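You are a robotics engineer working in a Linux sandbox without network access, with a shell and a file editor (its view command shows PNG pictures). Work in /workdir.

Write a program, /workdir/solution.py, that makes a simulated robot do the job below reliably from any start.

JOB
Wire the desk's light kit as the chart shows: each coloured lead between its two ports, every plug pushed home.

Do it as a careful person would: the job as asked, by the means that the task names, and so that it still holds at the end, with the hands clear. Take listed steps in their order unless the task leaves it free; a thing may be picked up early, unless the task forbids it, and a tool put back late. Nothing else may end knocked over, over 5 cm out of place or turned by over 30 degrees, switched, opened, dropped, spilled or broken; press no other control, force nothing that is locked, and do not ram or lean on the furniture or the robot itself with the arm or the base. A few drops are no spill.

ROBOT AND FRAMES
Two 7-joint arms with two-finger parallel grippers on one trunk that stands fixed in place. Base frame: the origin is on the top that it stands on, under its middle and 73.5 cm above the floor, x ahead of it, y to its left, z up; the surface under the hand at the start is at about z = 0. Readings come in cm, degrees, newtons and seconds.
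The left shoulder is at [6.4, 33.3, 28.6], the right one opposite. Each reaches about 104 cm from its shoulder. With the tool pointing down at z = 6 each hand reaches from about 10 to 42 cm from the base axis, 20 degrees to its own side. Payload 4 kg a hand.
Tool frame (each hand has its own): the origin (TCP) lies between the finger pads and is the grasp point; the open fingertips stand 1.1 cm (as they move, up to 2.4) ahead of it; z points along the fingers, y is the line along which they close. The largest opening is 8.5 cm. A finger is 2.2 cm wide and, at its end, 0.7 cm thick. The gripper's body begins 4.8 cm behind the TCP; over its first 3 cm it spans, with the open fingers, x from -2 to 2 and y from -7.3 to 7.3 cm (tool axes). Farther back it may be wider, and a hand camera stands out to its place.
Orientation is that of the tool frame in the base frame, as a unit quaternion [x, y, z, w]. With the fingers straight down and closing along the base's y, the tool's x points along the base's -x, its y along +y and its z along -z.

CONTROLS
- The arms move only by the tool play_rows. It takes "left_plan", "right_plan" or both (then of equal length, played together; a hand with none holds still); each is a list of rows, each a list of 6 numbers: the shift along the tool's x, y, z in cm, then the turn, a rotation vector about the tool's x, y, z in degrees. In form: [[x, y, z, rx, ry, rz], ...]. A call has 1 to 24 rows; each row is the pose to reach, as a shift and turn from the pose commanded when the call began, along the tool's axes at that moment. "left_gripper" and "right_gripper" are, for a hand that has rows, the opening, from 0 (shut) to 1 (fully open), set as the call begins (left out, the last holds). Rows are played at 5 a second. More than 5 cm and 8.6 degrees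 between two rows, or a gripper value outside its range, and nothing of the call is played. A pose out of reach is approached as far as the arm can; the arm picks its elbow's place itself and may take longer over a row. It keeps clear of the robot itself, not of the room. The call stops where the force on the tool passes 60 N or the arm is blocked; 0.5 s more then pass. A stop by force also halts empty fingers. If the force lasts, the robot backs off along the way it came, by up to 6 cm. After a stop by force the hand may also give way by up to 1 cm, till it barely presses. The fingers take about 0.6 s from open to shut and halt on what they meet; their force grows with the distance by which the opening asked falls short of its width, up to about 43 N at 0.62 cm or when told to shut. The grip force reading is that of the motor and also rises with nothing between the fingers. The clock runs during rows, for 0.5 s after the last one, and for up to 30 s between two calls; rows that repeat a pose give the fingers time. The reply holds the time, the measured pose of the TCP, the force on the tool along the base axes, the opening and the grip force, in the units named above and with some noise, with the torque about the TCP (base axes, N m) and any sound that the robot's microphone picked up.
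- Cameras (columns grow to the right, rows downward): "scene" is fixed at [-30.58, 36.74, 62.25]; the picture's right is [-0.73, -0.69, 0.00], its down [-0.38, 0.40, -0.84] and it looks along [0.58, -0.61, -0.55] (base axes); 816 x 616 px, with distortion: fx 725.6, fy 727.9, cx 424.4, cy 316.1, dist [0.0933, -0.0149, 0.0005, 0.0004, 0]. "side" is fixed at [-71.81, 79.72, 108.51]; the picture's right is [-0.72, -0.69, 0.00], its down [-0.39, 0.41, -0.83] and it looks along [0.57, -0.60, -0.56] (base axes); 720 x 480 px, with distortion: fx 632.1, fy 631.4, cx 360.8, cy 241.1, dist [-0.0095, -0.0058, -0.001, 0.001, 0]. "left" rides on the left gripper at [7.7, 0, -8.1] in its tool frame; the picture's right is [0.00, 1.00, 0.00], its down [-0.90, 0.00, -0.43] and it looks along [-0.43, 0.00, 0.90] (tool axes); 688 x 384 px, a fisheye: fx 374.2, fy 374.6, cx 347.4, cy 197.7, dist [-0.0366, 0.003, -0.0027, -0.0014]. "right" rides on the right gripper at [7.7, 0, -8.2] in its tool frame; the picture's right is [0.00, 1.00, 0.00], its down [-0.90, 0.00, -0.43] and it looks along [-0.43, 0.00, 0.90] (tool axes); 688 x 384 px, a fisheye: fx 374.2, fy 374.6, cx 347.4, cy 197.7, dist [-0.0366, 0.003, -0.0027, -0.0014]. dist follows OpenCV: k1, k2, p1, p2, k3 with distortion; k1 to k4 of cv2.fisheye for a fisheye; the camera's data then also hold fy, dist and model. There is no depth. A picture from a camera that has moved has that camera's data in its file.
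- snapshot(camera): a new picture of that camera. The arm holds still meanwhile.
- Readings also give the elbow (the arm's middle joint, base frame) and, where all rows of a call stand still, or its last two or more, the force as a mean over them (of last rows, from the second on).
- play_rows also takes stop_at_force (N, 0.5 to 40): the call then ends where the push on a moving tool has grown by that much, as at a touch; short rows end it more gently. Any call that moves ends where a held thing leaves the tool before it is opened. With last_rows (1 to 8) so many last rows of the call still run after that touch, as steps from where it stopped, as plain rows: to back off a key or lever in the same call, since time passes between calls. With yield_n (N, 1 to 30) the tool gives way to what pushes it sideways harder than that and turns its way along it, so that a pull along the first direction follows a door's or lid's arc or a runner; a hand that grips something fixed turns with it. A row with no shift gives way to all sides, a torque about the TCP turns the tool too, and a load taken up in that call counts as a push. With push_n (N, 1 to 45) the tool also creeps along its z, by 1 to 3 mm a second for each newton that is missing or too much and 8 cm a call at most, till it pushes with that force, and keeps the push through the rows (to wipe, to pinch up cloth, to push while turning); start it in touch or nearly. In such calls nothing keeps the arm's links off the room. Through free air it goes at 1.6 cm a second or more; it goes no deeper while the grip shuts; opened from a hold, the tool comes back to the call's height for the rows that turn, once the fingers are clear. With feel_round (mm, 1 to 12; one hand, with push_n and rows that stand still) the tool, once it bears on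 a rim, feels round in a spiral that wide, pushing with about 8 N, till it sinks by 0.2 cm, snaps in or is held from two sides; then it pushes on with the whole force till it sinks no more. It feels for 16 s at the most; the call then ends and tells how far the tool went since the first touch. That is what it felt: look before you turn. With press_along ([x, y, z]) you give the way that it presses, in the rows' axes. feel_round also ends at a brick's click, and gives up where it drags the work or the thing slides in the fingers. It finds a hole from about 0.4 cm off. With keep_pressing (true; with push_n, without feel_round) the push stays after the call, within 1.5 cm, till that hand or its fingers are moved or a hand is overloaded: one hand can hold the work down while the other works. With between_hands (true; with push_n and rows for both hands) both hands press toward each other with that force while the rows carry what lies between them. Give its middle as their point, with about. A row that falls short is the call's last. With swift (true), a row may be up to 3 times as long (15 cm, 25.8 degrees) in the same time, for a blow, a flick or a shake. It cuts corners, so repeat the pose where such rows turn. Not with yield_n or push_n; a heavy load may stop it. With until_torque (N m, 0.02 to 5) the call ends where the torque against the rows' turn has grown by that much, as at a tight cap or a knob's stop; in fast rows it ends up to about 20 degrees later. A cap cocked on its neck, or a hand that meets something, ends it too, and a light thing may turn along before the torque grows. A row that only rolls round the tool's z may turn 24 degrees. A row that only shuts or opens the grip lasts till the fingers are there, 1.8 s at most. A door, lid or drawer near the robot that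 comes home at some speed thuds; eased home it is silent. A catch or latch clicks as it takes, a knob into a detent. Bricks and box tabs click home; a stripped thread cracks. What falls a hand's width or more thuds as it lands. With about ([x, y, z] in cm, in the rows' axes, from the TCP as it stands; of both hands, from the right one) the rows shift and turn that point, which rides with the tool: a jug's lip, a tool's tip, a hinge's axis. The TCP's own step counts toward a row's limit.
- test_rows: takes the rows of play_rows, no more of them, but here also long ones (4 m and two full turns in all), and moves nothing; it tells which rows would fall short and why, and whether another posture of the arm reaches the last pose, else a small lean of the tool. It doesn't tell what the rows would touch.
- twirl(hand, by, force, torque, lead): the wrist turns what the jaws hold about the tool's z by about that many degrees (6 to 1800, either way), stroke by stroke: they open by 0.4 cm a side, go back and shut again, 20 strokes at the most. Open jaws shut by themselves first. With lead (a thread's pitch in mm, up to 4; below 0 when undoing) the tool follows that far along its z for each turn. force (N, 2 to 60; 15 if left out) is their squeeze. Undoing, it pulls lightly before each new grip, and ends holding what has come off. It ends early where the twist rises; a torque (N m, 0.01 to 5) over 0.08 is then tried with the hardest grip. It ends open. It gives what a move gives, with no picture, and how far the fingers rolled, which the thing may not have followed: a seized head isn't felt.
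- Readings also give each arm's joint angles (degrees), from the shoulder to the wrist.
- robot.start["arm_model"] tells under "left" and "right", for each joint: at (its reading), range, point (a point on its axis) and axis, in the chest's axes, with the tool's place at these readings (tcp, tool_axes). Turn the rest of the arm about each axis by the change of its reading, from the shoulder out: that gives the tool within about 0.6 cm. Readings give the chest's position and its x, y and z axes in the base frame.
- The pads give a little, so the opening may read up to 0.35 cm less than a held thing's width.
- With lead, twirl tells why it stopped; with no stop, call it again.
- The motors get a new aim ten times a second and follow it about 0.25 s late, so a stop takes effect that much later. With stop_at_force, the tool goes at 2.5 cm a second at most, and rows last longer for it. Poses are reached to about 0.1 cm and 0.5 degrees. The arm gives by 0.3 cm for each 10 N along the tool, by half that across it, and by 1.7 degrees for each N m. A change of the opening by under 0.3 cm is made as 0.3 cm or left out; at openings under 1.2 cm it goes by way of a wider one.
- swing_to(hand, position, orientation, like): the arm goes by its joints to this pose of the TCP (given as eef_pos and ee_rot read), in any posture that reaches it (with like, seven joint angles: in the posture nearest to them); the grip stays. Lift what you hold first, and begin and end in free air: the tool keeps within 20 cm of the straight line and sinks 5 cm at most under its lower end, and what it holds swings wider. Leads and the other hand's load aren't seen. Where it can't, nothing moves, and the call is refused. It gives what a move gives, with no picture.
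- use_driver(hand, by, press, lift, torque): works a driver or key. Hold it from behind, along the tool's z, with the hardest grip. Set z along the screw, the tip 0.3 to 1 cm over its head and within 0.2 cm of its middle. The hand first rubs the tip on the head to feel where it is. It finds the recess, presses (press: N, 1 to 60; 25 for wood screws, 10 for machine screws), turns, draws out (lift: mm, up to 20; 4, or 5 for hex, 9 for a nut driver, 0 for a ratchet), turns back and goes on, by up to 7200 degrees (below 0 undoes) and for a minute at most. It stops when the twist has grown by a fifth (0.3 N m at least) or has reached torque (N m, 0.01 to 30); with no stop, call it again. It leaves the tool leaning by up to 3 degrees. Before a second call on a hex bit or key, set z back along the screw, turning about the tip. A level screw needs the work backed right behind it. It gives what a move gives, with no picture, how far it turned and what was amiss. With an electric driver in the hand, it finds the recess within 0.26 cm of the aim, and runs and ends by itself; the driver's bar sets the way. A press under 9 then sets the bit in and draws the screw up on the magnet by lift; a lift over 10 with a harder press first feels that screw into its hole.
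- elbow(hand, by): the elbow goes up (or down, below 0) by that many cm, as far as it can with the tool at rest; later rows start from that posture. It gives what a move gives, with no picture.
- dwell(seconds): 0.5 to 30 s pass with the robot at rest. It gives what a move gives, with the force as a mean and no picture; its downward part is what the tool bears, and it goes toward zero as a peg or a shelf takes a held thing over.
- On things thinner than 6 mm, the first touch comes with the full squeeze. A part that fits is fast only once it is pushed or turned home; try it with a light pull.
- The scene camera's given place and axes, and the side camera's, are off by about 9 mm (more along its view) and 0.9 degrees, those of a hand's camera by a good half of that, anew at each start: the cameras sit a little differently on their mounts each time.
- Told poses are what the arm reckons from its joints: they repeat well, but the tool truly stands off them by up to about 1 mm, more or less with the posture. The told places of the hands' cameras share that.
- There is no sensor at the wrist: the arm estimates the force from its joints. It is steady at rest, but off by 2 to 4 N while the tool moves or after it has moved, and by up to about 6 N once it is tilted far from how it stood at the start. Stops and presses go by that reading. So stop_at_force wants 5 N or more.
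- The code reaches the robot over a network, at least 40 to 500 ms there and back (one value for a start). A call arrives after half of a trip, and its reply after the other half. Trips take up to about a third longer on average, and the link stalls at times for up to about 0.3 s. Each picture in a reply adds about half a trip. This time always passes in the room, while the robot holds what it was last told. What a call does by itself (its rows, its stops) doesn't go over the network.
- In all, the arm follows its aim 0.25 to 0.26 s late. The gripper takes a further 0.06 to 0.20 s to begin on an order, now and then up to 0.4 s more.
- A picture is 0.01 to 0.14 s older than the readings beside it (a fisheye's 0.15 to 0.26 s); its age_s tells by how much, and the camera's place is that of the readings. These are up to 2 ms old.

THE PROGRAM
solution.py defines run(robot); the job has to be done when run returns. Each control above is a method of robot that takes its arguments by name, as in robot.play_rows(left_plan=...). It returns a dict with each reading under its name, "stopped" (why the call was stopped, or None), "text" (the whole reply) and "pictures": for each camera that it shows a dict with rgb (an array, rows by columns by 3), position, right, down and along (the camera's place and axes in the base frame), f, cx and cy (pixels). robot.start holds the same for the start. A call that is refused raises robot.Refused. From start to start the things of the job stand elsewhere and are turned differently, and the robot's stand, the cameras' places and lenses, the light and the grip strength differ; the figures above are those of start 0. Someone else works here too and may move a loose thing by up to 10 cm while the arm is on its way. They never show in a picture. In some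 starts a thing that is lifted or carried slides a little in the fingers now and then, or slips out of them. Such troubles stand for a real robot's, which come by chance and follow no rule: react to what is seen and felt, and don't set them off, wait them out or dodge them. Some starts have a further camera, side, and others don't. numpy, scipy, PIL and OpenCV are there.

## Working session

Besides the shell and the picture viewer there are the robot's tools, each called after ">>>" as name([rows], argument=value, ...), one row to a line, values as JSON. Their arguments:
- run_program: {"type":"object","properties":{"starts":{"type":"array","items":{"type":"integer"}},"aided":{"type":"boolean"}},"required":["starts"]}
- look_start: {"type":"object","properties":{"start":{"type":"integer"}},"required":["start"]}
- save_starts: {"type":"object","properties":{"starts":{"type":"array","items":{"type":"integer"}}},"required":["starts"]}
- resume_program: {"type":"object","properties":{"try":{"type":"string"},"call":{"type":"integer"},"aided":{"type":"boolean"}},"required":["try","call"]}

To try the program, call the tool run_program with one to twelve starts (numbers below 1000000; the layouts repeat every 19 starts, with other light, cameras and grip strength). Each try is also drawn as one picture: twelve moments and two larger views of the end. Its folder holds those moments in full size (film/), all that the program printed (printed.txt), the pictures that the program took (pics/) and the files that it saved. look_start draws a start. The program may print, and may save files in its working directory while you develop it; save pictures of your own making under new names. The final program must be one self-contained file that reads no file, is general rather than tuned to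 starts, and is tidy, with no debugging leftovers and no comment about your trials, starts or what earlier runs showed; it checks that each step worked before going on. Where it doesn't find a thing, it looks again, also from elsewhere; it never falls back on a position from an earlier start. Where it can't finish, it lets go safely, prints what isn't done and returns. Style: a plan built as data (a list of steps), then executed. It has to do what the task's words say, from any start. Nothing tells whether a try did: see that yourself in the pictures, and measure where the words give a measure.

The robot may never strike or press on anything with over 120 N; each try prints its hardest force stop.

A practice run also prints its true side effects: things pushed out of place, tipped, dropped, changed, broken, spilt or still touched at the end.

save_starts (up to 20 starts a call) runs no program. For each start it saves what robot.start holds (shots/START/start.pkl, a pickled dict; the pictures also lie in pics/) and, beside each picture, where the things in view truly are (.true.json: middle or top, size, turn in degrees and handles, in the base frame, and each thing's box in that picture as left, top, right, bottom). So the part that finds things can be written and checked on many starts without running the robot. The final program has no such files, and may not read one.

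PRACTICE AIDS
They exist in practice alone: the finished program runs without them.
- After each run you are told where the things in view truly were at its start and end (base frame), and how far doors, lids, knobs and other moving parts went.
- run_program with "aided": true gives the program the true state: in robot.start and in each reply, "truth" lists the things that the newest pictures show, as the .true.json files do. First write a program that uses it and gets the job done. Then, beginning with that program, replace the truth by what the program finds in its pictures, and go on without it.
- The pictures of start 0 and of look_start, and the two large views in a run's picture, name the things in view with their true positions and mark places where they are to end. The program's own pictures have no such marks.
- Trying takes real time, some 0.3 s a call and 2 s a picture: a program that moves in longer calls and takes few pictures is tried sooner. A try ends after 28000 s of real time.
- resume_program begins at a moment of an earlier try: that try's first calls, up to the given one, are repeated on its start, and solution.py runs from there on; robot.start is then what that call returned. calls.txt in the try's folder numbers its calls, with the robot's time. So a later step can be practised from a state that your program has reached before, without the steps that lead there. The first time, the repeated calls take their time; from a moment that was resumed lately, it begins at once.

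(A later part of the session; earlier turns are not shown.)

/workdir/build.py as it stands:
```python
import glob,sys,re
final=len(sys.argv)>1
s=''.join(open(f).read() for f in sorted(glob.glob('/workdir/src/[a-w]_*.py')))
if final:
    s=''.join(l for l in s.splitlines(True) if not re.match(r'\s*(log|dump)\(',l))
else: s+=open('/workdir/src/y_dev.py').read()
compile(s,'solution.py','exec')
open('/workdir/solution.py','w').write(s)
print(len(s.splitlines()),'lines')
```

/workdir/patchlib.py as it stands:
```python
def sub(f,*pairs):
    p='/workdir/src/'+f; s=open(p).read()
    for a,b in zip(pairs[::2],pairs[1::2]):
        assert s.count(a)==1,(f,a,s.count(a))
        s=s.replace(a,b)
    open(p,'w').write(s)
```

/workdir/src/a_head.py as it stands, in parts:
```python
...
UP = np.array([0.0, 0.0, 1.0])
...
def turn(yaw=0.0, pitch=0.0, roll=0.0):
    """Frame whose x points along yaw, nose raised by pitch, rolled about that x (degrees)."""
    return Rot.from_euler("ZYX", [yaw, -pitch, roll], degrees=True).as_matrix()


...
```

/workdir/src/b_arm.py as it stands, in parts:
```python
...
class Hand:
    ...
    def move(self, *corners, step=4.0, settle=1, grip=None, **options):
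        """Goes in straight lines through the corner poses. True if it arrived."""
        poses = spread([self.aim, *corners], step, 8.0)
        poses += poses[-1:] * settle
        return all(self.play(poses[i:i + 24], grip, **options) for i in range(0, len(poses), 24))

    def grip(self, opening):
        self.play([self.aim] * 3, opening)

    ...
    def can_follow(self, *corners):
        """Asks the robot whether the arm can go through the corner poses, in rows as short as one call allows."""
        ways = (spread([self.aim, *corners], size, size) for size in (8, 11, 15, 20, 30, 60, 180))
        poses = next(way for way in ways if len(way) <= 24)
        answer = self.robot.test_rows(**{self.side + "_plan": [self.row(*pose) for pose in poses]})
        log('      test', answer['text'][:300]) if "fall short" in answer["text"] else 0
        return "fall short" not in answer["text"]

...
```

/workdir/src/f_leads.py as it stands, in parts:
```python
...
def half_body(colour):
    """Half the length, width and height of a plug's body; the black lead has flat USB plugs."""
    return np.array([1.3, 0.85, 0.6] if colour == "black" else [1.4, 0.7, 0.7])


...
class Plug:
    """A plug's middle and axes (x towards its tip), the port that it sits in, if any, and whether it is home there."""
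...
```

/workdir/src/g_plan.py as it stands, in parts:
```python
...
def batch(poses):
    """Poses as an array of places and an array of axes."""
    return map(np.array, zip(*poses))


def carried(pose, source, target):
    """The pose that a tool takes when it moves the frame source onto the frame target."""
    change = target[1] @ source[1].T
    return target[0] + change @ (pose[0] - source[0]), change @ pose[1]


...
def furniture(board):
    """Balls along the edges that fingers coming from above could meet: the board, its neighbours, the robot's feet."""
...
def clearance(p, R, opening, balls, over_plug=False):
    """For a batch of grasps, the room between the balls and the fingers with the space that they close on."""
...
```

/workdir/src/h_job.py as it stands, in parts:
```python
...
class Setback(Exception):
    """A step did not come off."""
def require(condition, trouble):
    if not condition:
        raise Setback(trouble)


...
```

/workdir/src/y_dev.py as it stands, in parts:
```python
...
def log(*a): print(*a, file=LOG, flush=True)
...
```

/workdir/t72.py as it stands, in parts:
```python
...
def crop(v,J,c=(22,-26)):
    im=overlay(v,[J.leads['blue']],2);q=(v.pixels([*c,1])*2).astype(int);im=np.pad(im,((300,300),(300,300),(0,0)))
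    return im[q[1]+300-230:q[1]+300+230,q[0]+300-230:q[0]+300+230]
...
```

View /workdir/v/m643.png

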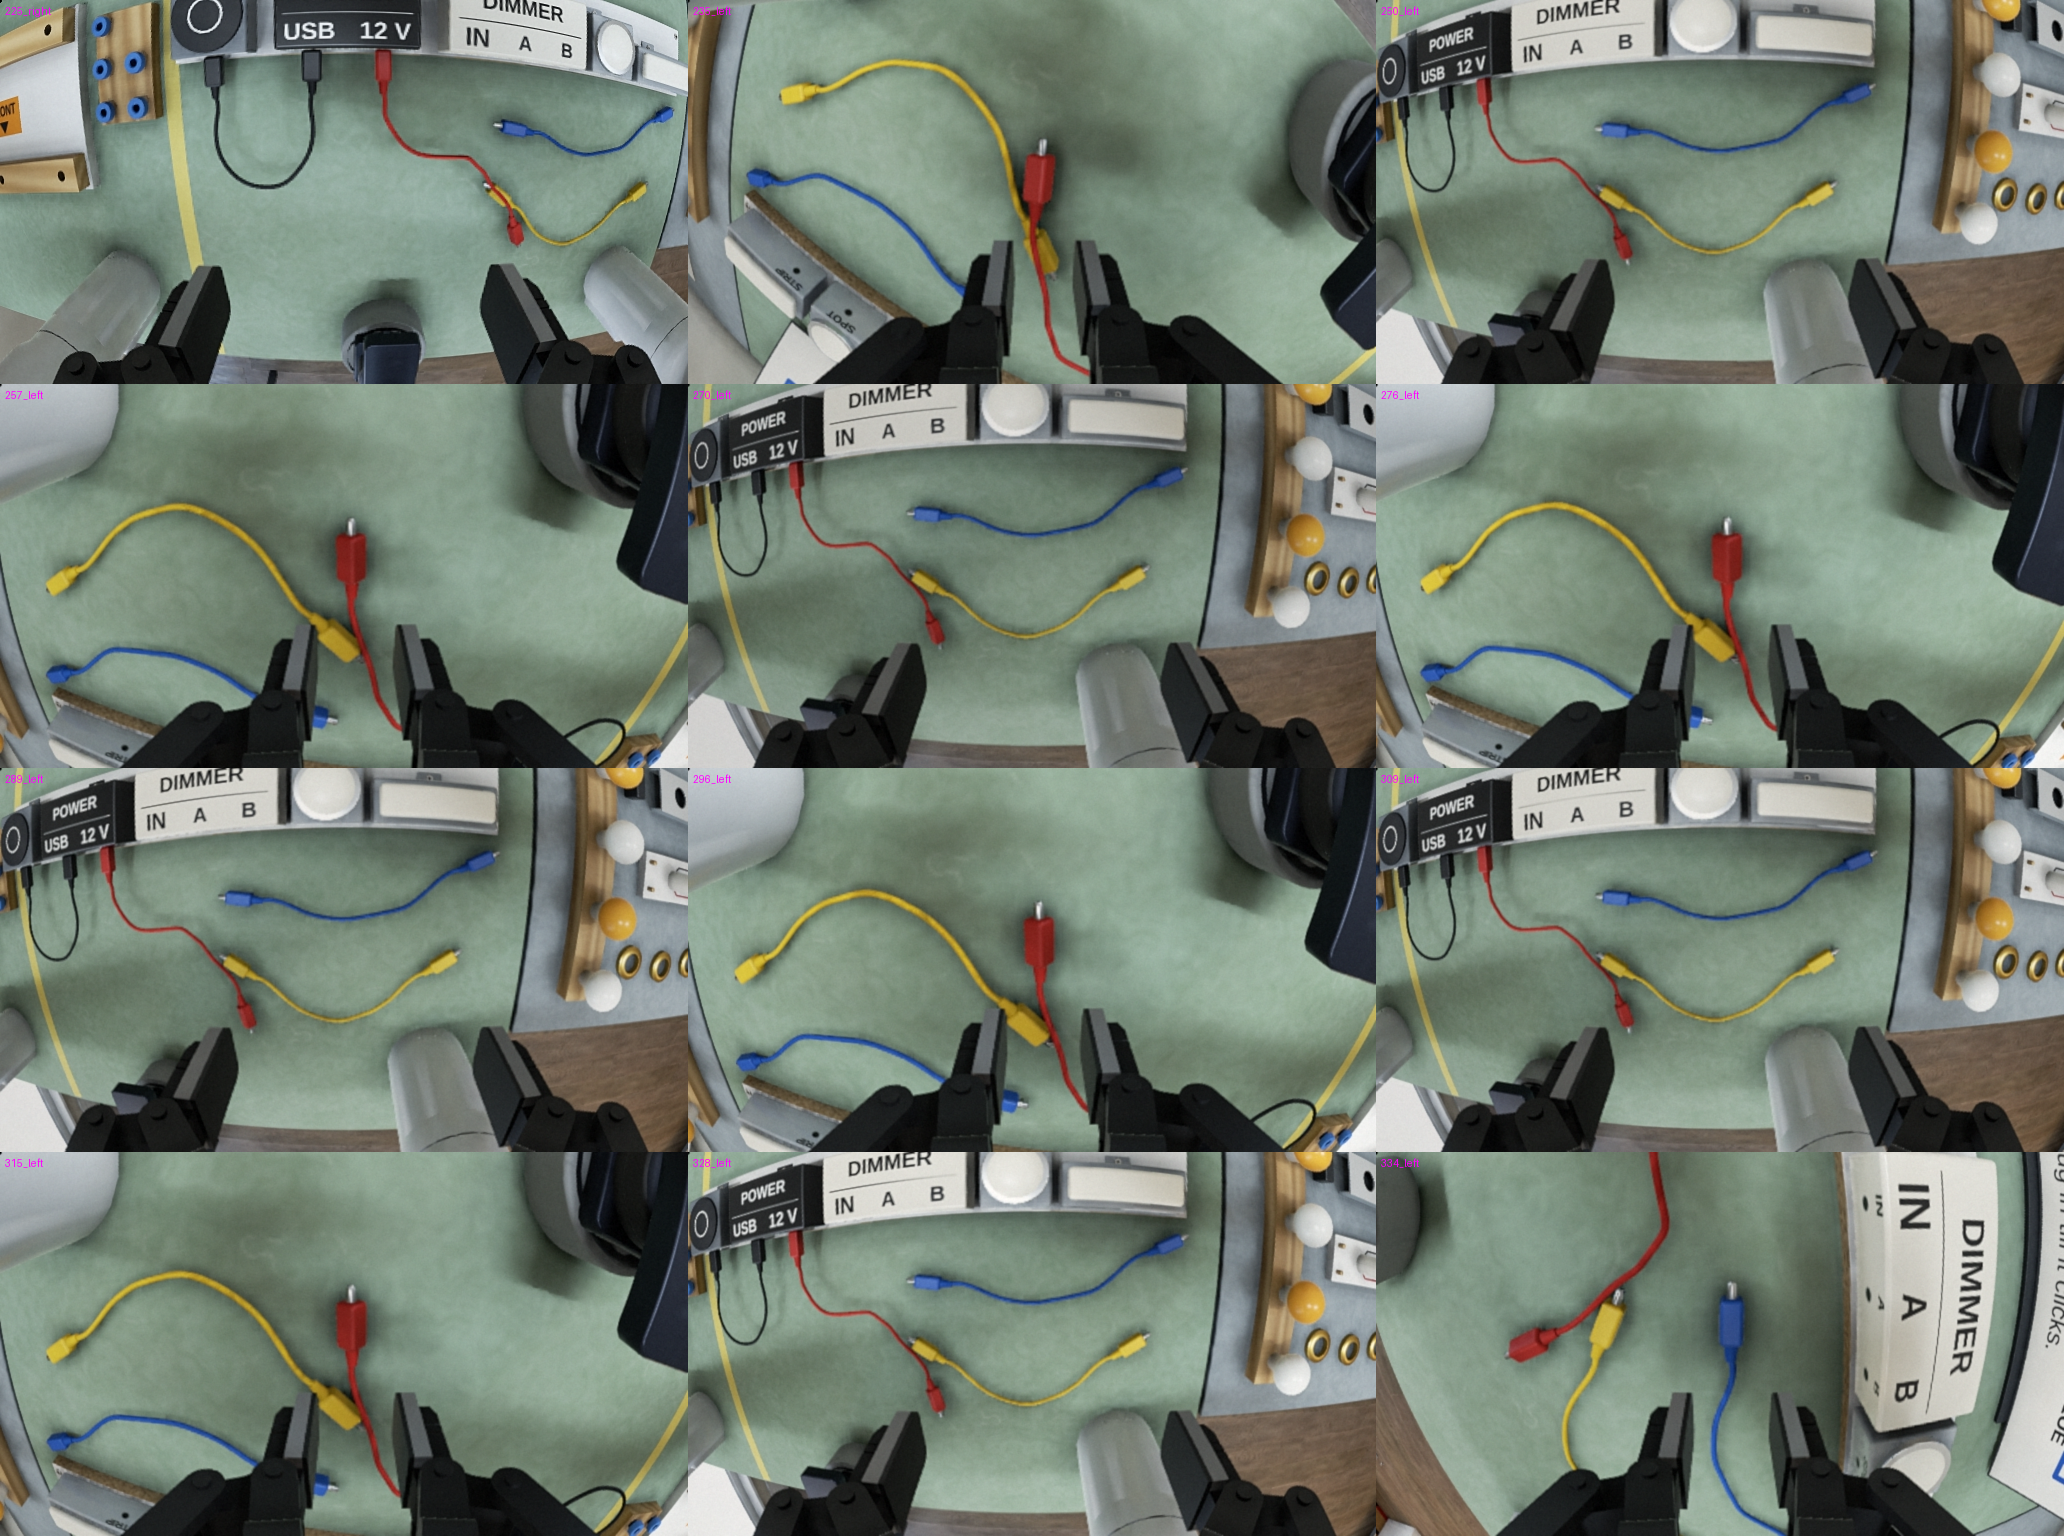

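```bash
cd /workdir; python - <<'E'
from PIL import Image, ImageDraw
names=['235_left','257_left','276_left','296_left','315_left','334_left','362_left','388_left','434_left','482_left','501_left','508_left']
W,H=480,400
im=Image.new('RGB',(W*4,H*3))
for k,n in enumerate(names):
    p=Image.open(f'runs/043_start643/pics/{n}.png').convert('RGB').crop((347-90,190-75,347+90,190+75)).resize((W,H),Image.BICUBIC)
    ImageDraw.Draw(p).text((5,5),n,fill=(255,0,255))
    im.paste(p,(W*(k%4),H*(k//4)))
im.save('v/m643b.png')
E
cat > solution.py <<'E'
def run(robot):
    print(robot.start["text"])
E
sed -n 345,480p runs/043_start643/calls.txt | tr '\n' ';' | sed 's/_rows//g'
```

```text
345 787.2 s test;346 788.6 s play;347 796.4 s swing_to;348 798.5 s play;349 798.7 s snapshot;350 802.3 s swing_to;351 802.6 s snapshot;352 807.6 s play;353 812.2 s swing_to;354 812.5 s test;355 812.8 s snapshot;356 813.6 s test;357 814.8 s play;358 818.8 s play;359 820.6 s play;360 826.4 s play;361 831.2 s play;362 831.5 s snapshot;363 832.1 s test;364 834.5 s play;365 837.1 s play;366 840.8 s play;367 841.8 s play;368 843.4 s play;369 845.0 s play;370 846.0 s play;371 846.3 s test;372 847.7 s play;373 849.6 s swing_to;374 851.4 s play;375 851.7 s snapshot;376 855.2 s swing_to;377 855.6 s snapshot;378 862.8 s play;379 867.5 s swing_to;380 867.9 s test;381 868.2 s snapshot;382 868.6 s test;383 869.9 s play;384 874.1 s play;385 875.7 s play;386 879.7 s play;387 881.1 s play;388 883.0 s play;389 884.5 s play;390 885.8 s play;391 886.0 s test;392 887.4 s play;393 892.3 s swing_to;394 894.1 s play;395 894.4 s snapshot;396 898.0 s swing_to;397 898.3 s snapshot;398 903.5 s play;399 909.1 s swing_to;400 909.4 s test;401 909.8 s snapshot;402 910.3 s test;403 911.6 s play;404 915.8 s play;405 917.6 s play;406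 923.2 s play;407 927.6 s play;408 928.0 s snapshot;409 928.6 s test;410 931.0 s play;411 933.7 s play;412 937.1 s play;413 938.2 s play;414 939.9 s play;415 941.5 s play;416 942.5 s play;417 942.9 s test;418 944.3 s play;419 946.7 s swing_to;420 948.8 s play;421 949.2 s snapshot;422 952.8 s swing_to;423 953.1 s snapshot;424 957.9 s play;425 965.4 s swing_to;426 965.7 s test;427 966.1 s snapshot;428 966.6 s test;429 967.8 s play;430 971.8 s play;431 973.6 s play;432 975.2 s play;433 976.8 s play;434 978.0 s play;435 978.4 s test;436 979.8 s play;437 987.2 s swing_to;438 989.3 s play;439 989.6 s snapshot;440 993.1 s swing_to;441 993.4 s snapshot;442 998.0 s play;443 1005.6 s swing_to;444 1005.9 s test;445 1006.2 s snapshot;446 1006.8 s test;447 1008.1 s play;448 1012.4 s play;449 1014.2 s play;450 1019.9 s play;451 1025.5 s play;452 1025.8 s snapshot;453 1026.3 s test;454 1028.7 s play;455 1031.4 s play;456 1034.8 s play;457 1035.8 s play;458 1037.6 s play;459 1039.2 s play;460 1040.4 s play;461 1040.8 s test;462 1042.2 s play;463 1044.3 s swing_to;464 1046.2 s play;465 1046.5 s snapshot;466 1050.1 s swing_to;467 1050.4 s snapshot;468 1059.1 s swing_to;
```

View /workdir/v/m643b.png

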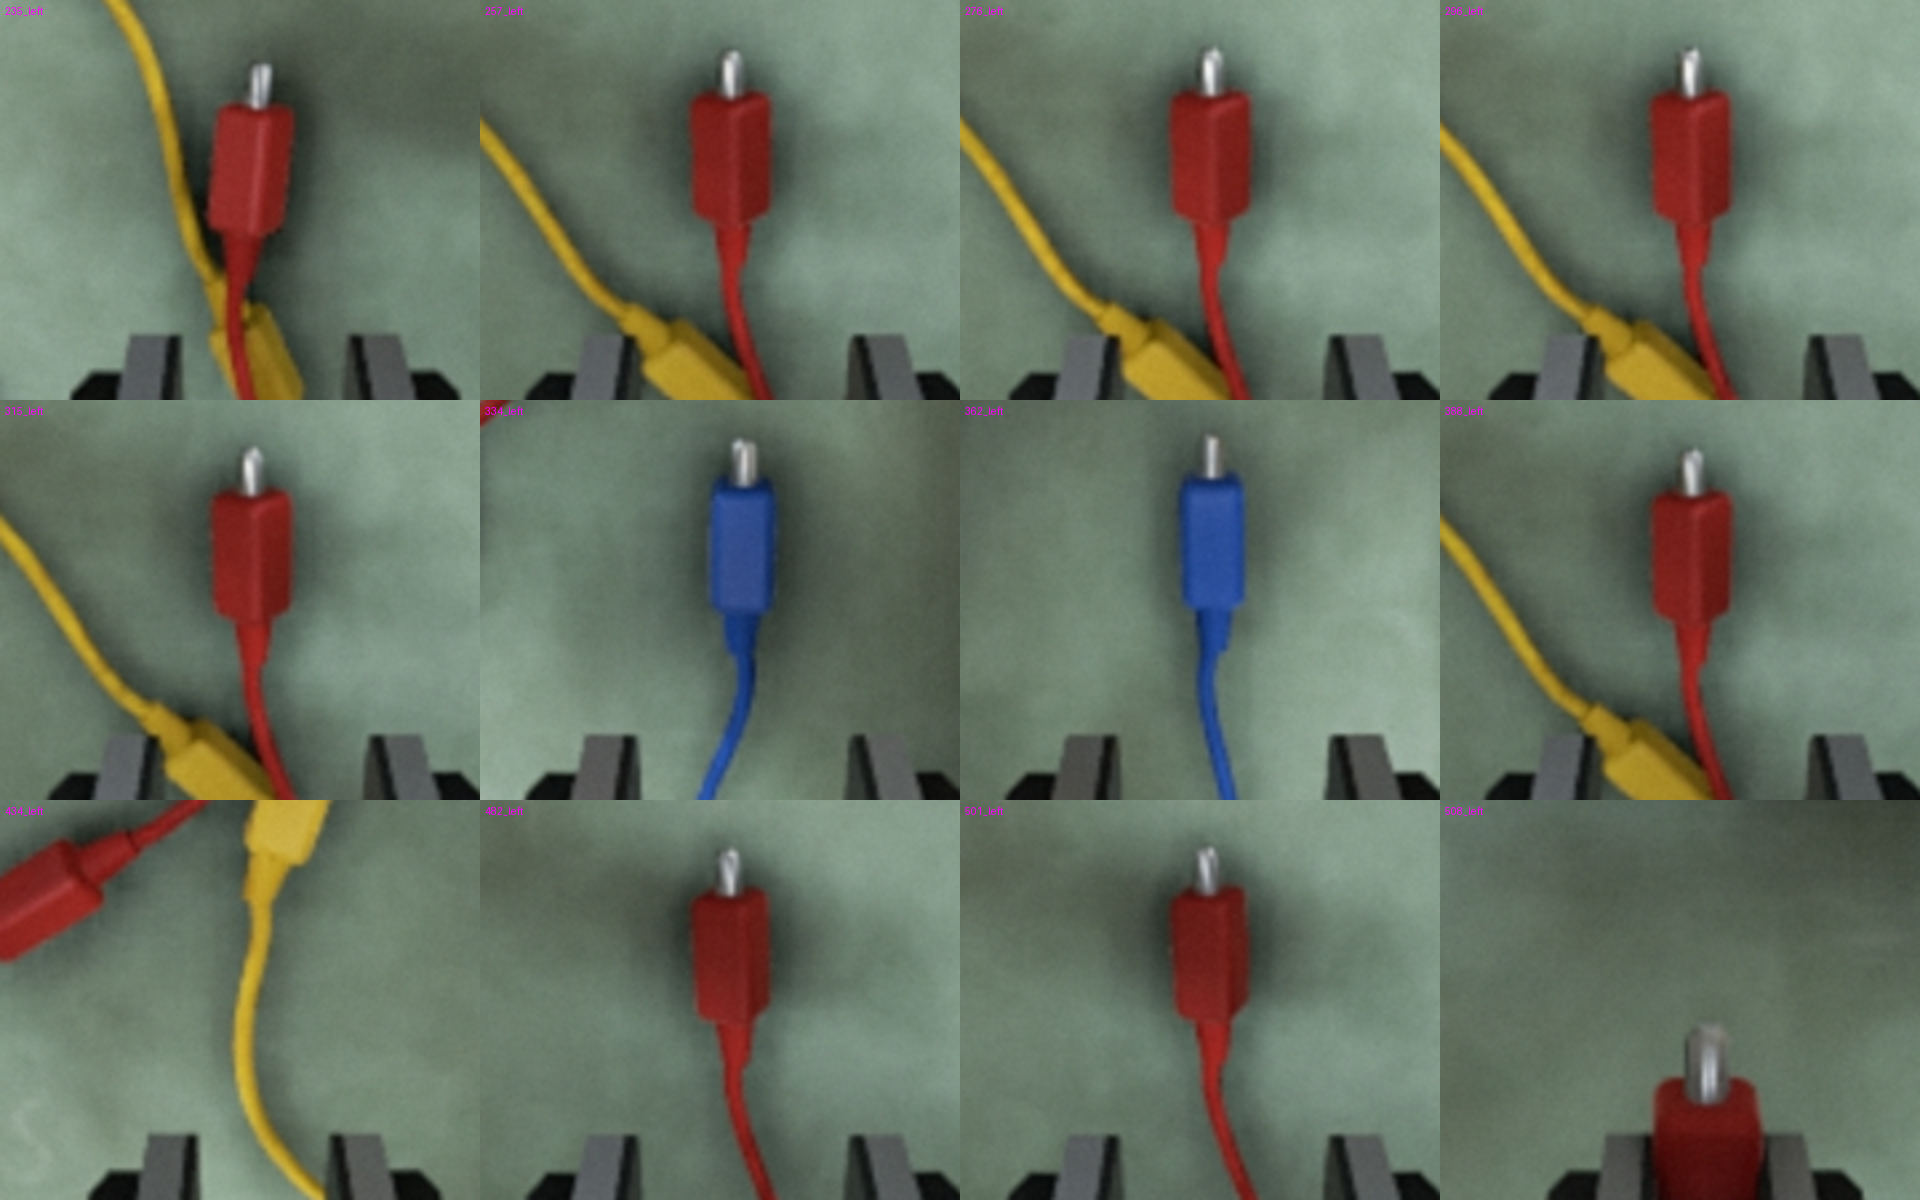

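>>> resume_program(try="043_start643", call=254)

```text
start 643: the program ran to its end; ended at 592 s after 0 calls; force stops 0; side effects: red lead b is still touched; picture: runs/044_start643/film.png
truly, at the start (base frame, cm): black lead middle [14.4, 2.3, 0.3]; black plug middle [15.3, 14.7, 0.6], turned -9.0 degrees; black plug middle [18.9, -9.4, 0.6], turned -156.0 degrees; red lead middle [10.7, -3.3, 0.5]; red plug middle [18.2, 6.6, 0.7], turned -43.0 degrees; red plug middle [8.4, -15.5, 0.7], turned 173.0 degrees; yellow lead middle [13.2, -22.4, 0.3]; yellow plug middle [12.9, -9.9, 0.7], turned -3.0 degrees; yellow plug middle [18.7, -33.6, 0.7], turned -149.0 degrees; blue lead middle [24.7, -25.3, 0.3]; blue plug middle [25.5, -12.8, 0.7], turned -8.0 degrees; blue plug middle [29.4, -36.9, 0.7], turned -154.0 degrees; amber bulb middle [41.5, -51.3, 4.7], turned -90.0 degrees; white bulb middle [33.5, -51.3, 4.7], turned -90.0 degrees; amber bulb middle [25.5, -51.3, 4.7], turned -90.0 degrees; end cap middle [42.5, -57.8, 1.4], turned -90.0 degrees
truly, at the end (base frame, cm): black lead middle [23.9, 11.7, 3.2]; black plug middle [31.0, 16.0, 3.7], turned -90.0 degrees; black plug middle [31.0, 7.2, 3.7], turned -90.0 degrees; red lead middle [22.0, -5.5, 2.6]; red plug middle [31.0, 1.2, 3.7], turned -89.0 degrees; red plug middle [12.5, -12.5, 1.0], turned 103.0 degrees; yellow lead middle [14.1, -22.8, 0.3]; yellow plug middle [18.3, -11.9, 0.7], turned -35.0 degrees; yellow plug middle [18.7, -33.6, 0.7], turned -146.0 degrees; blue lead middle [24.7, -25.3, 0.3]; blue plug middle [25.5, -12.8, 0.7], turned -8.0 degrees; blue plug middle [29.4, -36.9, 0.7], turned -154.0 degrees; amber bulb middle [25.5, -51.3, 4.7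], turned -90.0 degrees; white bulb middle [33.5, -51.3, 4.7], turned -90.0 degrees; white bulb middle [17.5, -51.3, 4.7], turned -90.0 degrees; amber bulb middle [41.5, -51.3, 4.7], turned -90.0 degrees
clock: 592.1
left_eef_pos: [12.87, -12.33, 2.5]
left_ee_rot: [-0.109, 0.994, -0.002, 0.0]
left_ft_force: [1.4, -0.4, -0.4]
left_mean force: [1.35, -0.32, -0.52]
left_wrist_torque: [-0.15, 0.3, 0.16]
left_width: 1.87
left_gripper_force: 24.2
left_joint angles: [66.8, 45.1, -22.1, 103.4, 26.6, 36.6, 62.9]
left_elbow: [18.21, 6.0, 58.5]
right_eef_pos: [26.01, -54.96, 36.0]
right_ee_rot: [1.0, 0.0, 0.0, -0.002]
right_ft_force: [0.4, 1.4, -1.1]
right_mean force: [0.43, 1.38, -1.27]
right_wrist_torque: [-0.39, 0.29, 0.06]
right_width: 8.53
right_gripper_force: 0.1
right_joint angles: [17.8, -7.0, 59.3, 100.1, 5.9, 83.7, 40.7]
right_elbow: [1.92, -35.22, 70.4]
left joints allow a turn about the tool's z of: [140.0, -230.0]
chest position: [-0.02, 0.02, 28.59]
chest axes: [[1.0, 0.0, 0.0], [0.0, 1.0, 0.0], [0.0, 0.0, 1.0]]
```

```bash
cd /workdir; cp old/solution_final_043.py solution.py; cat patchlib.py; grep -n "def pinch" -A24 src/h_job.py; cat src/y_dev.py
```

```text
def sub(f,*pairs):
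    p='/workdir/src/'+f; s=open(p).read()
    for a,b in zip(pairs[::2],pairs[1::2]):
        assert s.count(a)==1,(f,a,s.count(a))
        s=s.replace(a,b)
    open(p,'w').write(s)
182:    def pinch(self):
183-        """Lowers the fingers round the plug or cord and shuts them."""
184-        hand, carry = self.hand, self.carry
185-        p, R = carry.grasp
186-        hand.move((p - 6 * R[:, 2], R))
187-        arrived = hand.move((p, R), step=0.4, stop_at_force=7)
188-        require(np.linalg.norm(hand.pose[0] - p) < (0.4 if arrived else 0.25), "the fingers came down on something")
189-        hand.grip(0)
190-        self.held = Plug(carry.plug.colour, (carry.plug.centre - hand.pose[0]) @ R * [1, 0, 1], R.T @ carry.plug.axes)
191-        require(self.has_hold(), "the fingers did not close on what they were meant to")
192-
193-    def has_hold(self):
194-        """Whether the opening is that of the plug or cord that should be in the fingers."""
195-        if self.carry.cord_point is not None:
196-            return 0.12 < self.hand.width < 0.8
197-        return abs(self.hand.width - 2 * half_body(self.held.colour)[1]) < 0.22
198-
199-    def bring(self):
200-        """Takes what is held, out of its port if need be, over its goal; gives up if the cord is caught."""
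201-        free, *way = self.carry.path(self.hand.board)[2:-2]
202-        drawn_out = not self.carry.plug.port or self.hand.move(free, step=0.25, stop_at_force=35)
203-        arrived = drawn_out and self.hand.move(free, *way, step=0.5, stop_at_force=12)
204-        require(self.has_hold(), "it slipped out of the fingers")
205-        self.require_way(arrived, "the lead is caught, or the arm can't go on")
206-


import pickle, time, os, traceback
LOG = open("log.txt", "w")
SHOTS = []
np.set_printoptions(suppress=True, precision=2, linewidth=220)
def log(*a): print(*a, file=LOG, flush=True)
def dump(hand, reply):
    import inspect
    tag = inspect.stack()[2].function
    pic = dict(reply["pictures"][hand.side]); pic["rgb"] = cv2.imencode(".png", pic["rgb"])[1]
    T = reply.get("truth"); T = T["things"] if isinstance(T, dict) else T
    s = dict(tag=tag, side=hand.side, pic=pic, pose=hand.pose, width=hand.width, truth=T, q=hand.joints, mount=hand.mount, mat=np.tile(np.median(hand.mat_colours, 0), (3000, 1)).astype(np.float16) if len(hand.mat_colours) else hand.mat_colours,
             board=hand.board and (hand.board.x, hand.board.y, hand.board.yaw))
    with open("shots.stream", "ab") as f: pickle.dump(s, f)
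    SHOTS.append(0)
    log("    SHOT", len(SHOTS) - 1, tag, [(t["name"][:3], t["centre"], round((t["yaw"] + 270) % 360 - 180), t["tilt"]) for t in T or [] if "plug" in t["name"]] if tag not in ("view_ports", "seek_board") else "")
_run = run
def run(robot):
    try: _run(robot)
    except BaseException:
        log(traceback.format_exc()); raise
```

```bash
cd /workdir; python - <<'E'
from patchlib import sub
sub('h_job.py',
'''        hand.grip(0)
        self.held = Plug(carry.plug.colour, (carry.plug.centre - hand.pose[0]) @ R * [1, 0, 1], R.T @ carry.plug.axes)
        require(self.has_hold(), "the fingers did not close on what they were meant to")

    def has_hold(self):
        """Whether the opening is that of the plug or cord that should be in the fingers."""
        if self.carry.cord_point is not None:
            return 0.12 < self.hand.width < 0.8
        return abs(self.hand.width - 2 * half_body(self.held.colour)[1]) < 0.22
''',
'''        hand.grip(0)
        log("    PINCH", carry.plug.colour, carry.cord_point is not None, hand.width)
        if carry.cord_point is None and not carry.plug.port and 0.22 <= self.excess() < 0.65:
            self.square_up()
        require(self.has_hold(), "the fingers did not close on what they were meant to")
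        self.held = Plug(carry.plug.colour, (carry.plug.centre - hand.pose[0]) @ R * [1, 0, 1], R.T @ carry.plug.axes)

    def square_up(self):
        """Turns a plug that is caught by two edges flat against the pads, by pinching it with the hand rolled.

        Its cord's twist would stand it on edge again, so the fingers go back to the planned grasp barely loosened.
        """
        hand, plug, (p, R) = self.hand, self.carry.plug, self.carry.grasp
        axis, higher, opening = plug.centre + 0.25 * UP, (p + 0.6 * UP, R), hand.width + 0.35
        for roll in (20, -20):
            rolled = carried(higher, (axis, plug.axes), (axis, plug.axes @ turn(roll=roll)))
            if clearance(*batch([rolled]), opening, furniture(hand.board))[0] > 0.3 and hand.can_follow(rolled):
                self.pinch_again(opening, rolled)
                log("    ROLLED", roll, hand.width, hand.force, hand.reply["stopped"])
                if self.has_hold() and hand.move(higher, step=0.4, stop_at_force=7):
                    self.pinch_again(hand.width + 0.35, (p, R))
                    log("    SQUARED", hand.width, hand.force, hand.pose[0] - p)
                    return
        self.pinch_again(opening, (p, R))

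    def pinch_again(self, opening, pose):
        self.hand.grip(opening)
        require(self.hand.move(pose, step=0.4, stop_at_force=7), "the fingers ran into something")
        self.hand.grip(0)

    def excess(self):
        """By how much the opening is wider than the plug that is being carried."""
        return self.hand.width - 2 * half_body(self.carry.plug.colour)[1]

    def has_hold(self):
        """Whether the opening is that of the plug or cord that should be in the fingers."""
        return abs(self.excess()) < 0.22 if self.carry.cord_point is None else 0.12 < self.hand.width < 0.8
''')
sub('h_job.py','''                    return
        self.pinch_again(opening, (p, R))
''','''                    return
        raise Setback("the plug is not square in the fingers")
''')
E
python build.py
```

```text
1769 lines
```

>>> resume_program(try="043_start643", call=246)

```text
start 643: the program ran to its end; ended at 1014 s after 210 calls; force stops 0; side effects: none; picture: runs/045_start643/film.png
truly, at the start (base frame, cm): black lead middle [14.4, 2.3, 0.3]; black plug middle [15.3, 14.7, 0.6], turned -9.0 degrees; black plug middle [18.9, -9.4, 0.6], turned -156.0 degrees; red lead middle [10.7, -3.3, 0.5]; red plug middle [18.2, 6.6, 0.7], turned -43.0 degrees; red plug middle [8.4, -15.5, 0.7], turned 173.0 degrees; yellow lead middle [13.2, -22.4, 0.3]; yellow plug middle [12.9, -9.9, 0.7], turned -3.0 degrees; yellow plug middle [18.7, -33.6, 0.7], turned -149.0 degrees; blue lead middle [24.7, -25.3, 0.3]; blue plug middle [25.5, -12.8, 0.7], turned -8.0 degrees; blue plug middle [29.4, -36.9, 0.7], turned -154.0 degrees; amber bulb middle [41.5, -51.3, 4.7], turned -90.0 degrees; white bulb middle [33.5, -51.3, 4.7],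 turned -90.0 degrees; amber bulb middle [25.5, -51.3, 4.7], turned -90.0 degrees; end cap middle [42.5, -57.8, 1.4], turned -90.0 degrees
truly, at the end (base frame, cm): black lead middle [23.9, 11.7, 3.2]; black plug middle [31.0, 16.0, 3.7], turned -90.0 degrees; black plug middle [31.0, 7.2, 3.7], turned -90.0 degrees; red lead middle [24.0, -2.9, 4.0]; red plug middle [31.0, 1.2, 3.7], turned -90.0 degrees; red plug middle [31.0, -6.5, 3.7], turned -50.0 degrees; yellow lead middle [24.1, -16.5, 3.0]; yellow plug middle [31.0, -11.0, 3.6], turned -90.0 degrees; yellow plug middle [31.0, -22.0, 3.7], turned -90.0 degrees; blue lead middle [24.4, -21.8, 2.8]; blue plug middle [31.0, -15.5, 3.7], turned -89.0 degrees; blue plug middle [31.0, -28.1, 3.7], turned -90.0 degrees; amber bulb middle [25.5, -51.3, 4.7], turned -90.0 degrees; white bulb middle [33.5, -51.3, 4.7], turned -90.0 degrees; white bulb middle [17.5, -51.3, 4.7], turned -90.0 degrees; amber bulb middle [41.5, -51.3, 4.7], turned -90.0 degrees
All four leads are wired as the chart shows, with every plug home.
```

```bash
cd /workdir; cp old/solution_final_043.py solution.py; cut -c1-220 runs/045_start643/log.txt | head -90; ls runs/045_start643/pics/*.png | sed 's/.*\///' | tr '\n' ' '
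```

```text
 step use right 568
      swing right [ 25.98 -54.98  36.  ] [0.06 0.03 0.02] [ 18.  -7.  59. 100.   6.  84.  40.] [ 18.  -7.  59. 100.   6.  84.  41.] None 569.7
 step seek_board left 568
      swing left [ 26.23 -16.    13.63] [ 0.06  0.01 -0.05] [ 57.  41. -28.  88.  36.  58.  81.] [ 57.  41. -29.  88.  36.  59.  80.] None 578.2
    SHOT 0 seek_board 
find_board (np.float32(0.79748726), array([ 32.6 , -10.46,   3.54]))
 step view_ports left 578
      play left 3 2 [ 26.23 -16.    13.63] [ 26.29 -15.99  13.6 ] F [1.4, -1.4, -1.9] w 2.0 None  582.8
      swing left [22.6  -2.76 11.85] [-0.01  0.02  0.05] [ 77.  27.  16. 113. -11.  42.  36.] [ 75.  26.  13. 113.  -9.  42.  34.] None 586.2
    SHOT 1 view_ports 
      swing left [25.23 -9.75 13.  ] [-0.    0.03 -0.01] [67. 35. -5. 93. 11. 57. 52.] [66. 35. -6. 93. 12. 57. 52.] None 588.8
    SHOT 2 view_ports 
      swing left [26.83  1.54 13.63] [-0.01  0.04  0.  ] [ 41.  24. -31. 119.  36.  42.  82.] [ 41.  24. -31. 119.  36.  42.  82.] None 591.9
    SHOT 3 view_ports 
      swing left [ 26.83 -13.46  13.63] [-0.05 -0.06 -0.06] [ 63.  36. -15.  93.  26.  52.  89.] [ 62.  36. -17.  93.  27.  52.  88.] None 594.6
    SHOT 4 view_ports 
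      swing left [ 25.23 -11.17  13.  ] [ 0.04 -0.01 -0.  ] [ 39.  38. -45. 102.  41.  49. 127.] [ 39.  38. -46. 102.  41.  49. 127.] None 598.1
    SHOT 5 view_ports 
      swing left [22.6  -3.16 11.85] [-0.01 -0.03 -0.01] [ 23.  47. -69. 110.  51.  61. 156.] [ 23.  47. -69. 110.  51.  61. 155.] None 601.2
    SHOT 6 view_ports 
 step use left 601
      play left 4 None [22.6  -3.16 22.  ] [22.55 -3.12 21.99] F [1.2, -1.3, -1.5] w 2.03 None  603.6
      swing left [25.98 55.02 36.  ] [-0.03  0.    0.03] [ 38. -15.  69. 100.  14.  85.  30.] [ 36. -14.  68. 100.  13.  85.  31.] None 611.3
 step view_ports right 570
      play right 3 2 [ 25.98 -54.98  36.  ] [ 26.04 -54.95  36.01] F [0.4, 1.3, -1.3] w 2.0 None  613.4
      swing right [22.6  -9.16 22.  ] [-0.01  0.04 -0.05] [ 71.   4.  17. 120.  -1.  56.  37.] [ 69.   4.  15. 120.  -1.  56.  37.] None 616.8
      play right 4 None [22.6  -9.16 11.85] [22.6  -9.19 11.81] F [-1.0, 1.4, -1.1] w 2.0 None  618.7
    SHOT 7 view_ports 
      swing right [25.23 -5.17 13.  ] [ 0.02  0.01 -0.01] [ 62.  21.   0. 119.  11.  43.  60.] [ 61.  21.  -1. 119.  11.  43.  60.] None 621.2
    SHOT 8 view_ports 
      swing right [ 26.83 -13.46  13.63] [-0.03 -0.04 -0.04] [ 23.  12. -34. 136.  34.  31.  95.] [ 23.  12. -34. 136.  34.  31.  94.] None 624.6
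    SHOT 9 view_ports 
      swing right [26.83  1.54 13.63] [ 0.    0.06 -0.05] [ 45.  27. -30. 114.  36.  45.  81.] [ 44.  27. -31. 114.  36.  45.  81.] None 627.1
    SHOT 10 view_ports 
      swing right [25.23 -0.75 13.  ] [ 0.06 -0.01 -0.02] [ 24.  28. -49. 121.  39.  38. 132.] [ 23.  28. -50. 121.  40.  39. 130.] None 631.1
    SHOT 11 view_ports 
      swing right [22.6  -8.76 11.85] [ 0.   -0.04  0.  ] [  3.  42. -78. 128.  53.  56. 155.] [  3.  42. -79. 128.  53.  55. 155.] None 634.0
    SHOT 12 view_ports 
 step calibrate right 634
adjust [[np.int64(2), np.int64(4), np.int64(5), np.int64(5), np.int64(3), np.int64(2)], [np.int64(3), np.int64(2), np.int64(5), np.int64(5), np.int64(3), np.int64(3)]] [2, 4, 5, 5, 3, 2, 3, 2, 5, 5, 3, 3] 0.1255414359873
 step use right 634
      play right 6 None [22.6  -8.76 30.  ] [22.58 -8.77 29.98] F [-0.4, -0.5, -2.3] w 2.0 None  638.6
      swing right [ 25.98 -54.98  36.  ] [-0.05 -0.01 -0.02] [ 18.  -7.  59. 100.   6.  84.  40.] [ 15.  -7.  57. 100.   5.  84.  42.] None 647.1
 step survey left 611
      swing left [24.39  3.97 27.21] [-0.   -0.02 -0.05] [ 91.   6.  33. 108.   1.  64. -59.] [ 87.   6.  28. 108.   2.  64. -60.] None 652.7
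      play left 3 8.5 [24.39  3.97 27.21] [24.41  3.98 27.21] F [-0.5, -1.4, -0.1] w 8.53 None  654.7
    SHOT 13 survey []
      swing left [ 24.5  -24.03  27.21] [ 0.01 -0.04  0.05] [ 76.  41.   4.  53.   2.  85. -73.] [ 76.  41.   4.  52.   2.  85. -73.] None 658.7
    SHOT 14 survey []
   port PAD 0.73 -0.07 False
   port POWER USB 0.86 -0.08 False
   port POWER 12 V 0.99 -0.07 False
   port DIMMER IN 0.07 -2.22 False
   port DIMMER A 0.07 -2.3 False
   port SPOT 0.07 -2.3 False
   port DIMMER B 0.07 -2.22 False
   port STRIP 0.08 -2.17 False
   cand black [21.53 34.87  0.6 ] 178 [0.73 0.21 0.  ]
   cand black [21.88 34.84  0.6 ] 2 [0.58 0.19 0.  ]
   cand black [0.25 3.92 0.6 ] -8 [0.56 0.39 0.  ]
   cand black [23.25 34.97  0.6 ] -174 [0.5  0.27 0.  ]
   cand black [19.61 39.43  0.6 ] 91 [0.48 0.01 0.  ]
   cand black [ 1.39 -2.53  0.6 ] -111 [0.48 0.39 0.  ]
   cand black [-1.1   4.02  0.6 ] 173 [0.48 0.13 0.  ]
   cand black [  6.75 -29.54   0.6 ] -14 [0.47 0.   0.  ]
   cand red [ 12.3  -12.36   0.7 ] -167 [0.98 0.95 0.84]
   cand red [ 13.44 -12.21   0.7 ] 1 [0.62 0.71 0.  ]
   cand red [30.03  0.93  0.7 ] -179 [0.48 0.37 0.  ]
   cand red [ 29.32 -36.83   0.7 ] -64 [0.46 0.27 0.  ]
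   join red [ 12.3  -12.36   0.7 ] 0.85 0.7
   cand yellow [ 18.65 -33.58   0.7 ] -57 [0.91 0.96 0.95]
   cand yellow [ 18.16 -11.93   0.7 ] 56 [0.91 0.97 0.96]
   cand yellow [14.49 21.87  0.7 ] 179 [0.71 0.68 0.  ]
   cand yellow [19.46 21.88  0.7 ] 3 [0.71 0.67 0.  ]
   cand yellow [17.41 21.89  0.7 ] 3 [0.7  0.67 0.  ]
   cand yellow [29.95 21.98  0.7 ] 4 [0.67 0.6  0.  ]
   cand yellow [27.68 21.94  0.7 ] 179 [0.67 0.62 0.  ]
   cand yellow [10.37 21.73  0.7 ] -175 [0.66 0.71 0.  ]
   join yellow [ 18.65 -33.58   0.7 ] 0.95 0.6
   cand blue [ 25.39 -12.82   0.7 ] 82 [0.96 0.97 0.95]
   cand blue [ 29.32 -36.85   0.7 ] -63 [0.95 0.97 0.96]
   cand blue [28.11 31.23  0.7 ] -97 [0.8  0.74 0.15]
   cand blue [32.98 31.22  0.7 ] -83 [0.8  0.72 0.16]
   cand blue [33.04 26.01  0.7 ] 95 [0.76 0.77 0.52]
   cand blue [28.07 26.67  0.7 ] -76 [0.67 0.6  0.  ]
   cand blue [ 25.3  -14.03   0.7 ] -91 [0.65 0.67 0.  ]
   cand blue [ 28.89 -35.63   0.7 ] 103 [0.61 0.63 0.  ]
   join blue [ 25.39 -12.82   0.7 ] 0.95 0.7
      swing left [ 19.55 -24.98  23.21] [-0.05  0.01  0.  ] [ 81.  42.   4.  59.   2.  78. -79.] [ 81.  42.   4.  59.   2.  78. -79.] None 665.8
    SHOT 15 survey []
288_left.png 292_left.png 295_left.png 297_left.png 299_left.png 301_left.png 303_left.png 305_left.png 314_right.png 316_right.png 318_right.png 320_right.png 322_right.png 324_right.png 331_left.png 333_left.png 335_left.png 337_left.png 339_left.png 344_left.png 360_left.png 373_left.png 375_left.png 377_left.png 379_left.png 382_left.png 386_left.png 393_left.png 407_left.png 409_left.png 411_left.png 413_left.png 415_left.png 419_left.png 426_left.png 439_left.png 441_left.png 443_left.png 445_left.png 448_left.png 452_left.png 459_left.png 473_left.png 475_left.png 477_left.png 479_left.png 481_left.png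 485_left.png 492_left.png 506_left.png 508_left.png 
```

```bash
cd /workdir; grep -n "step pinch" runs/045_start643/log.txt; n=$(grep -n "step approach" runs/045_start643/log.txt | head -1 | cut -d: -f1); sed -n "$((n-3)),$((n+50))p" runs/045_start643/log.txt | cut -c1-220; grep -E "port DIMMER IN|PINCH|ROLLED|SQUARED" runs/045_start643/log.txt
python - <<'E'
from PIL import Image, ImageDraw
names=['344_left','360_left','373_left','375_left','506_left','508_left']
W,H=688,384
im=Image.new('RGB',(W*2,H*3))
for k,n in enumerate(names):
    p=Image.open(f'runs/045_start643/pics/{n}.png').convert('RGB')
    ImageDraw.Draw(p).text((5,5),n,fill=(255,0,255))
    im.paste(p,(W*(k%2),H*(k//2)))
im.save('v/m643c.png')
E
```

```text
142: step pinch left 688
262: step pinch left 772
379: step pinch left 839
471: step pinch left 900
572: step pinch left 965
  rank blue DIMMER B [ 25.4  -12.81   0.7 ] 82 0.98 harm 5.0 way 0.2
CARRY red DIMMER IN left [ 12.34 -12.35   0.7 ] -166 grasp [ 12.63 -12.28   2.47] [ 0.  0. -1.] REV goal [30.61 -6.53  5.47] None 0.2 2.8 0 [ 65.  36. -25. 100.  19.  49.  67.]
 step use left 672
 step approach left 672
      play left 3 2.8 [19.34 16.96 23.21] [19.31 16.97 23.2 ] F [-0.5, -2.6, -2.4] w 2.76 None  681.4
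      swing left [ 12.63 -12.28  11.47] [ 0.01 -0.   -0.01] [ 65.  36. -25. 100.  19.  49.  67.] [ 64.  36. -27. 100.  21.  49.  66.] None 688.2
 step take_aim left 688
    SHOT 18 take_aim []
    aim [0.17 0.   0.  ] -1.0 0.9
    tilt -0.5 [-0.08 -0.01  0.21] 0.95
 step pinch left 688
      play left 2 None [ 12.8  -12.28   8.47] [ 12.79 -12.27   8.47] F [-0.2, -0.1, -0.2] w 2.76 None  690.7
      play left 16 None [ 12.8  -12.28   2.47] [ 12.77 -12.25   2.47] F [0.4, 0.4, -1.1] w 2.76 None  694.7
      play left 3 0 [ 12.8  -12.28   2.47] [ 12.78 -12.26   2.48] F [0.4, 0.3, -1.1] w 1.87 None  696.3
    PINCH red False 1.87
      play left 3 2.22 [ 12.8  -12.28   2.47] [ 12.78 -12.26   2.47] F [0.4, 0.3, -1.1] w 2.24 None  698.2
      play left 4 None [ 12.64 -11.58   2.94] [ 12.68 -11.59   2.98] F [1.2, -0.7, -2.4] w 2.24 None  700.0
      play left 3 0 [ 12.64 -11.58   2.94] [ 12.69 -11.65   3.08] F [1.2, -1.4, 0.1] w 1.4 None  701.8
    ROLLED 20 1.4 [ 1.2 -1.4  0.1] None
      play left 4 None [ 12.8  -12.28   3.07] [ 12.8  -12.25   3.07] F [-0.9, -0.8, -1.6] w 1.4 None  703.6
      play left 3 1.75 [ 12.8  -12.28   3.07] [ 12.8  -12.25   3.07] F [-0.9, -0.9, -1.7] w 1.77 None  705.4
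      play left 3 None [ 12.8  -12.28   2.47] [ 12.8 -12.3   2.5] F [-0.1, -2.5, -0.9] w 1.79 None  706.8
      play left 3 0 [ 12.8  -12.28   2.47] [ 12.8  -12.3    2.51] F [0.0, -1.8, -1.4] w 1.35 None  708.4
    SQUARED 1.35 [ 0.  -1.8 -1.4] [-0.   -0.02  0.04]
 step bring left 708
      play left 24 None [ 17.69 -10.31   8.07] [ 17.68 -10.3    8.07] F [-0.6, -1.3, -1.4] w 1.35 None  714.1
      play left 22 None [27.01 -6.54  8.07] [27.07 -6.54  8.07] F [-0.4, -1.4, 0.3] w 1.35 None  719.5
 step push_home left 720
    SHOT 19 line_up []
    held [-0. -0.  0.] [0. 0. 0.] 0.98 believed [27.37 -6.55  6.26]
      play left 8 None [29.02 -6.53  5.51] [28.99 -6.53  5.48] F [-1.6, -0.5, -0.6] w 1.35 None  722.8
      play left 13 None [31.82 -6.52  5.51] [30.1  -6.49  5.31] F [-1.3, -0.5, -3.8] w 1.35 None stopped in row 11 (left hand): the force on the tool changed by as much as was asked; the commanded pose now lies on the ro
    touch 0.52 [-0.52  0.04 -0.2 ]
      play left 14 None [31.92 -6.48  5.31] [30.57 -6.48  5.32] F [-21.4, 1.3, -0.6] w 1.35 snap  729.3
    pushed 0.05 [-0.05  0.05 -0.19] True
      play left 1 None [30.57 -6.49  5.31] [30.55 -6.49  5.28] F [-2.3, 0.8, -6.8] w 1.35 None  730.3
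 step let_go left 730
      play left 3 2.8 [30.57 -6.49  5.31] [30.55 -6.5   5.28] F [-0.4, 0.4, -1.0] w 2.83 None  733.2
      play left 4 None [30.57 -6.49 10.31] [30.55 -6.48 10.51] F [-1.6, 0.0, -1.9] w 2.83 None  734.8
      play left 1 None [30.57 -6.49 12.  ] [30.49 -6.52 12.22] F [-1.0, -0.8, -2.7] w 2.83 None  735.8
      play left 3 None [30.57 -6.49 16.  ] [30.5  -6.45 16.18] F [0.2, -2.2, -1.6] w 2.83 None  737.6
 step survey left 738
      swing left [24.39  3.97 27.21] [0.04 0.02 0.02] [ 91.   6.  33. 109.   1.  64. -59.] [ 88.   5.  30. 108.   2.  64. -59.] None 739.8
      play left 3 8.5 [24.39  3.97 27.21] [24.38  3.94 27.19] F [1.3, -0.8, -0.5] w 8.48 None  741.7
    SHOT 20 survey []
      swing left [ 24.5  -24.03  27.21] [0.03 0.01 0.  ] [ 76.  41.   4.  53.   2.  85. -73.] [ 76.  41.   5.  53.   2.  85. -73.] None 745.6
    SHOT 21 survey []
   port PAD 0.75 -0.1 False
   port POWER USB 0.85 -0.09 False
   port POWER 12 V 0.99 -0.07 False
   port DIMMER IN 0.99 -0.09 True
   port DIMMER A 0.07 -2.31 False
   port SPOT 0.07 -2.25 False
   port DIMMER B 0.07 -2.22 False
   port DIMMER IN 0.07 -2.22 False
   port DIMMER IN 0.07 -2.36 False
    PINCH red False 1.87
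    ROLLED 20 1.4 [ 1.2 -1.4  0.1] None
    SQUARED 1.35 [ 0.  -1.8 -1.4] [-0.   -0.02  0.04]
   port DIMMER IN 0.99 -0.09 True
   port DIMMER IN 0.99 -0.1 True
    PINCH blue False 1.35
   port DIMMER IN 0.99 -0.11 True
   port DIMMER IN 0.99 -0.1 True
    PINCH blue False 1.35
   port DIMMER IN 0.98 -0.11 True
   port DIMMER IN 0.99 -0.1 True
    PINCH yellow False 1.35
   port DIMMER IN 0.98 -0.08 True
   port DIMMER IN 0.99 -0.09 True
    PINCH yellow False 1.35
   port DIMMER IN 0.99 -0.07 True
```

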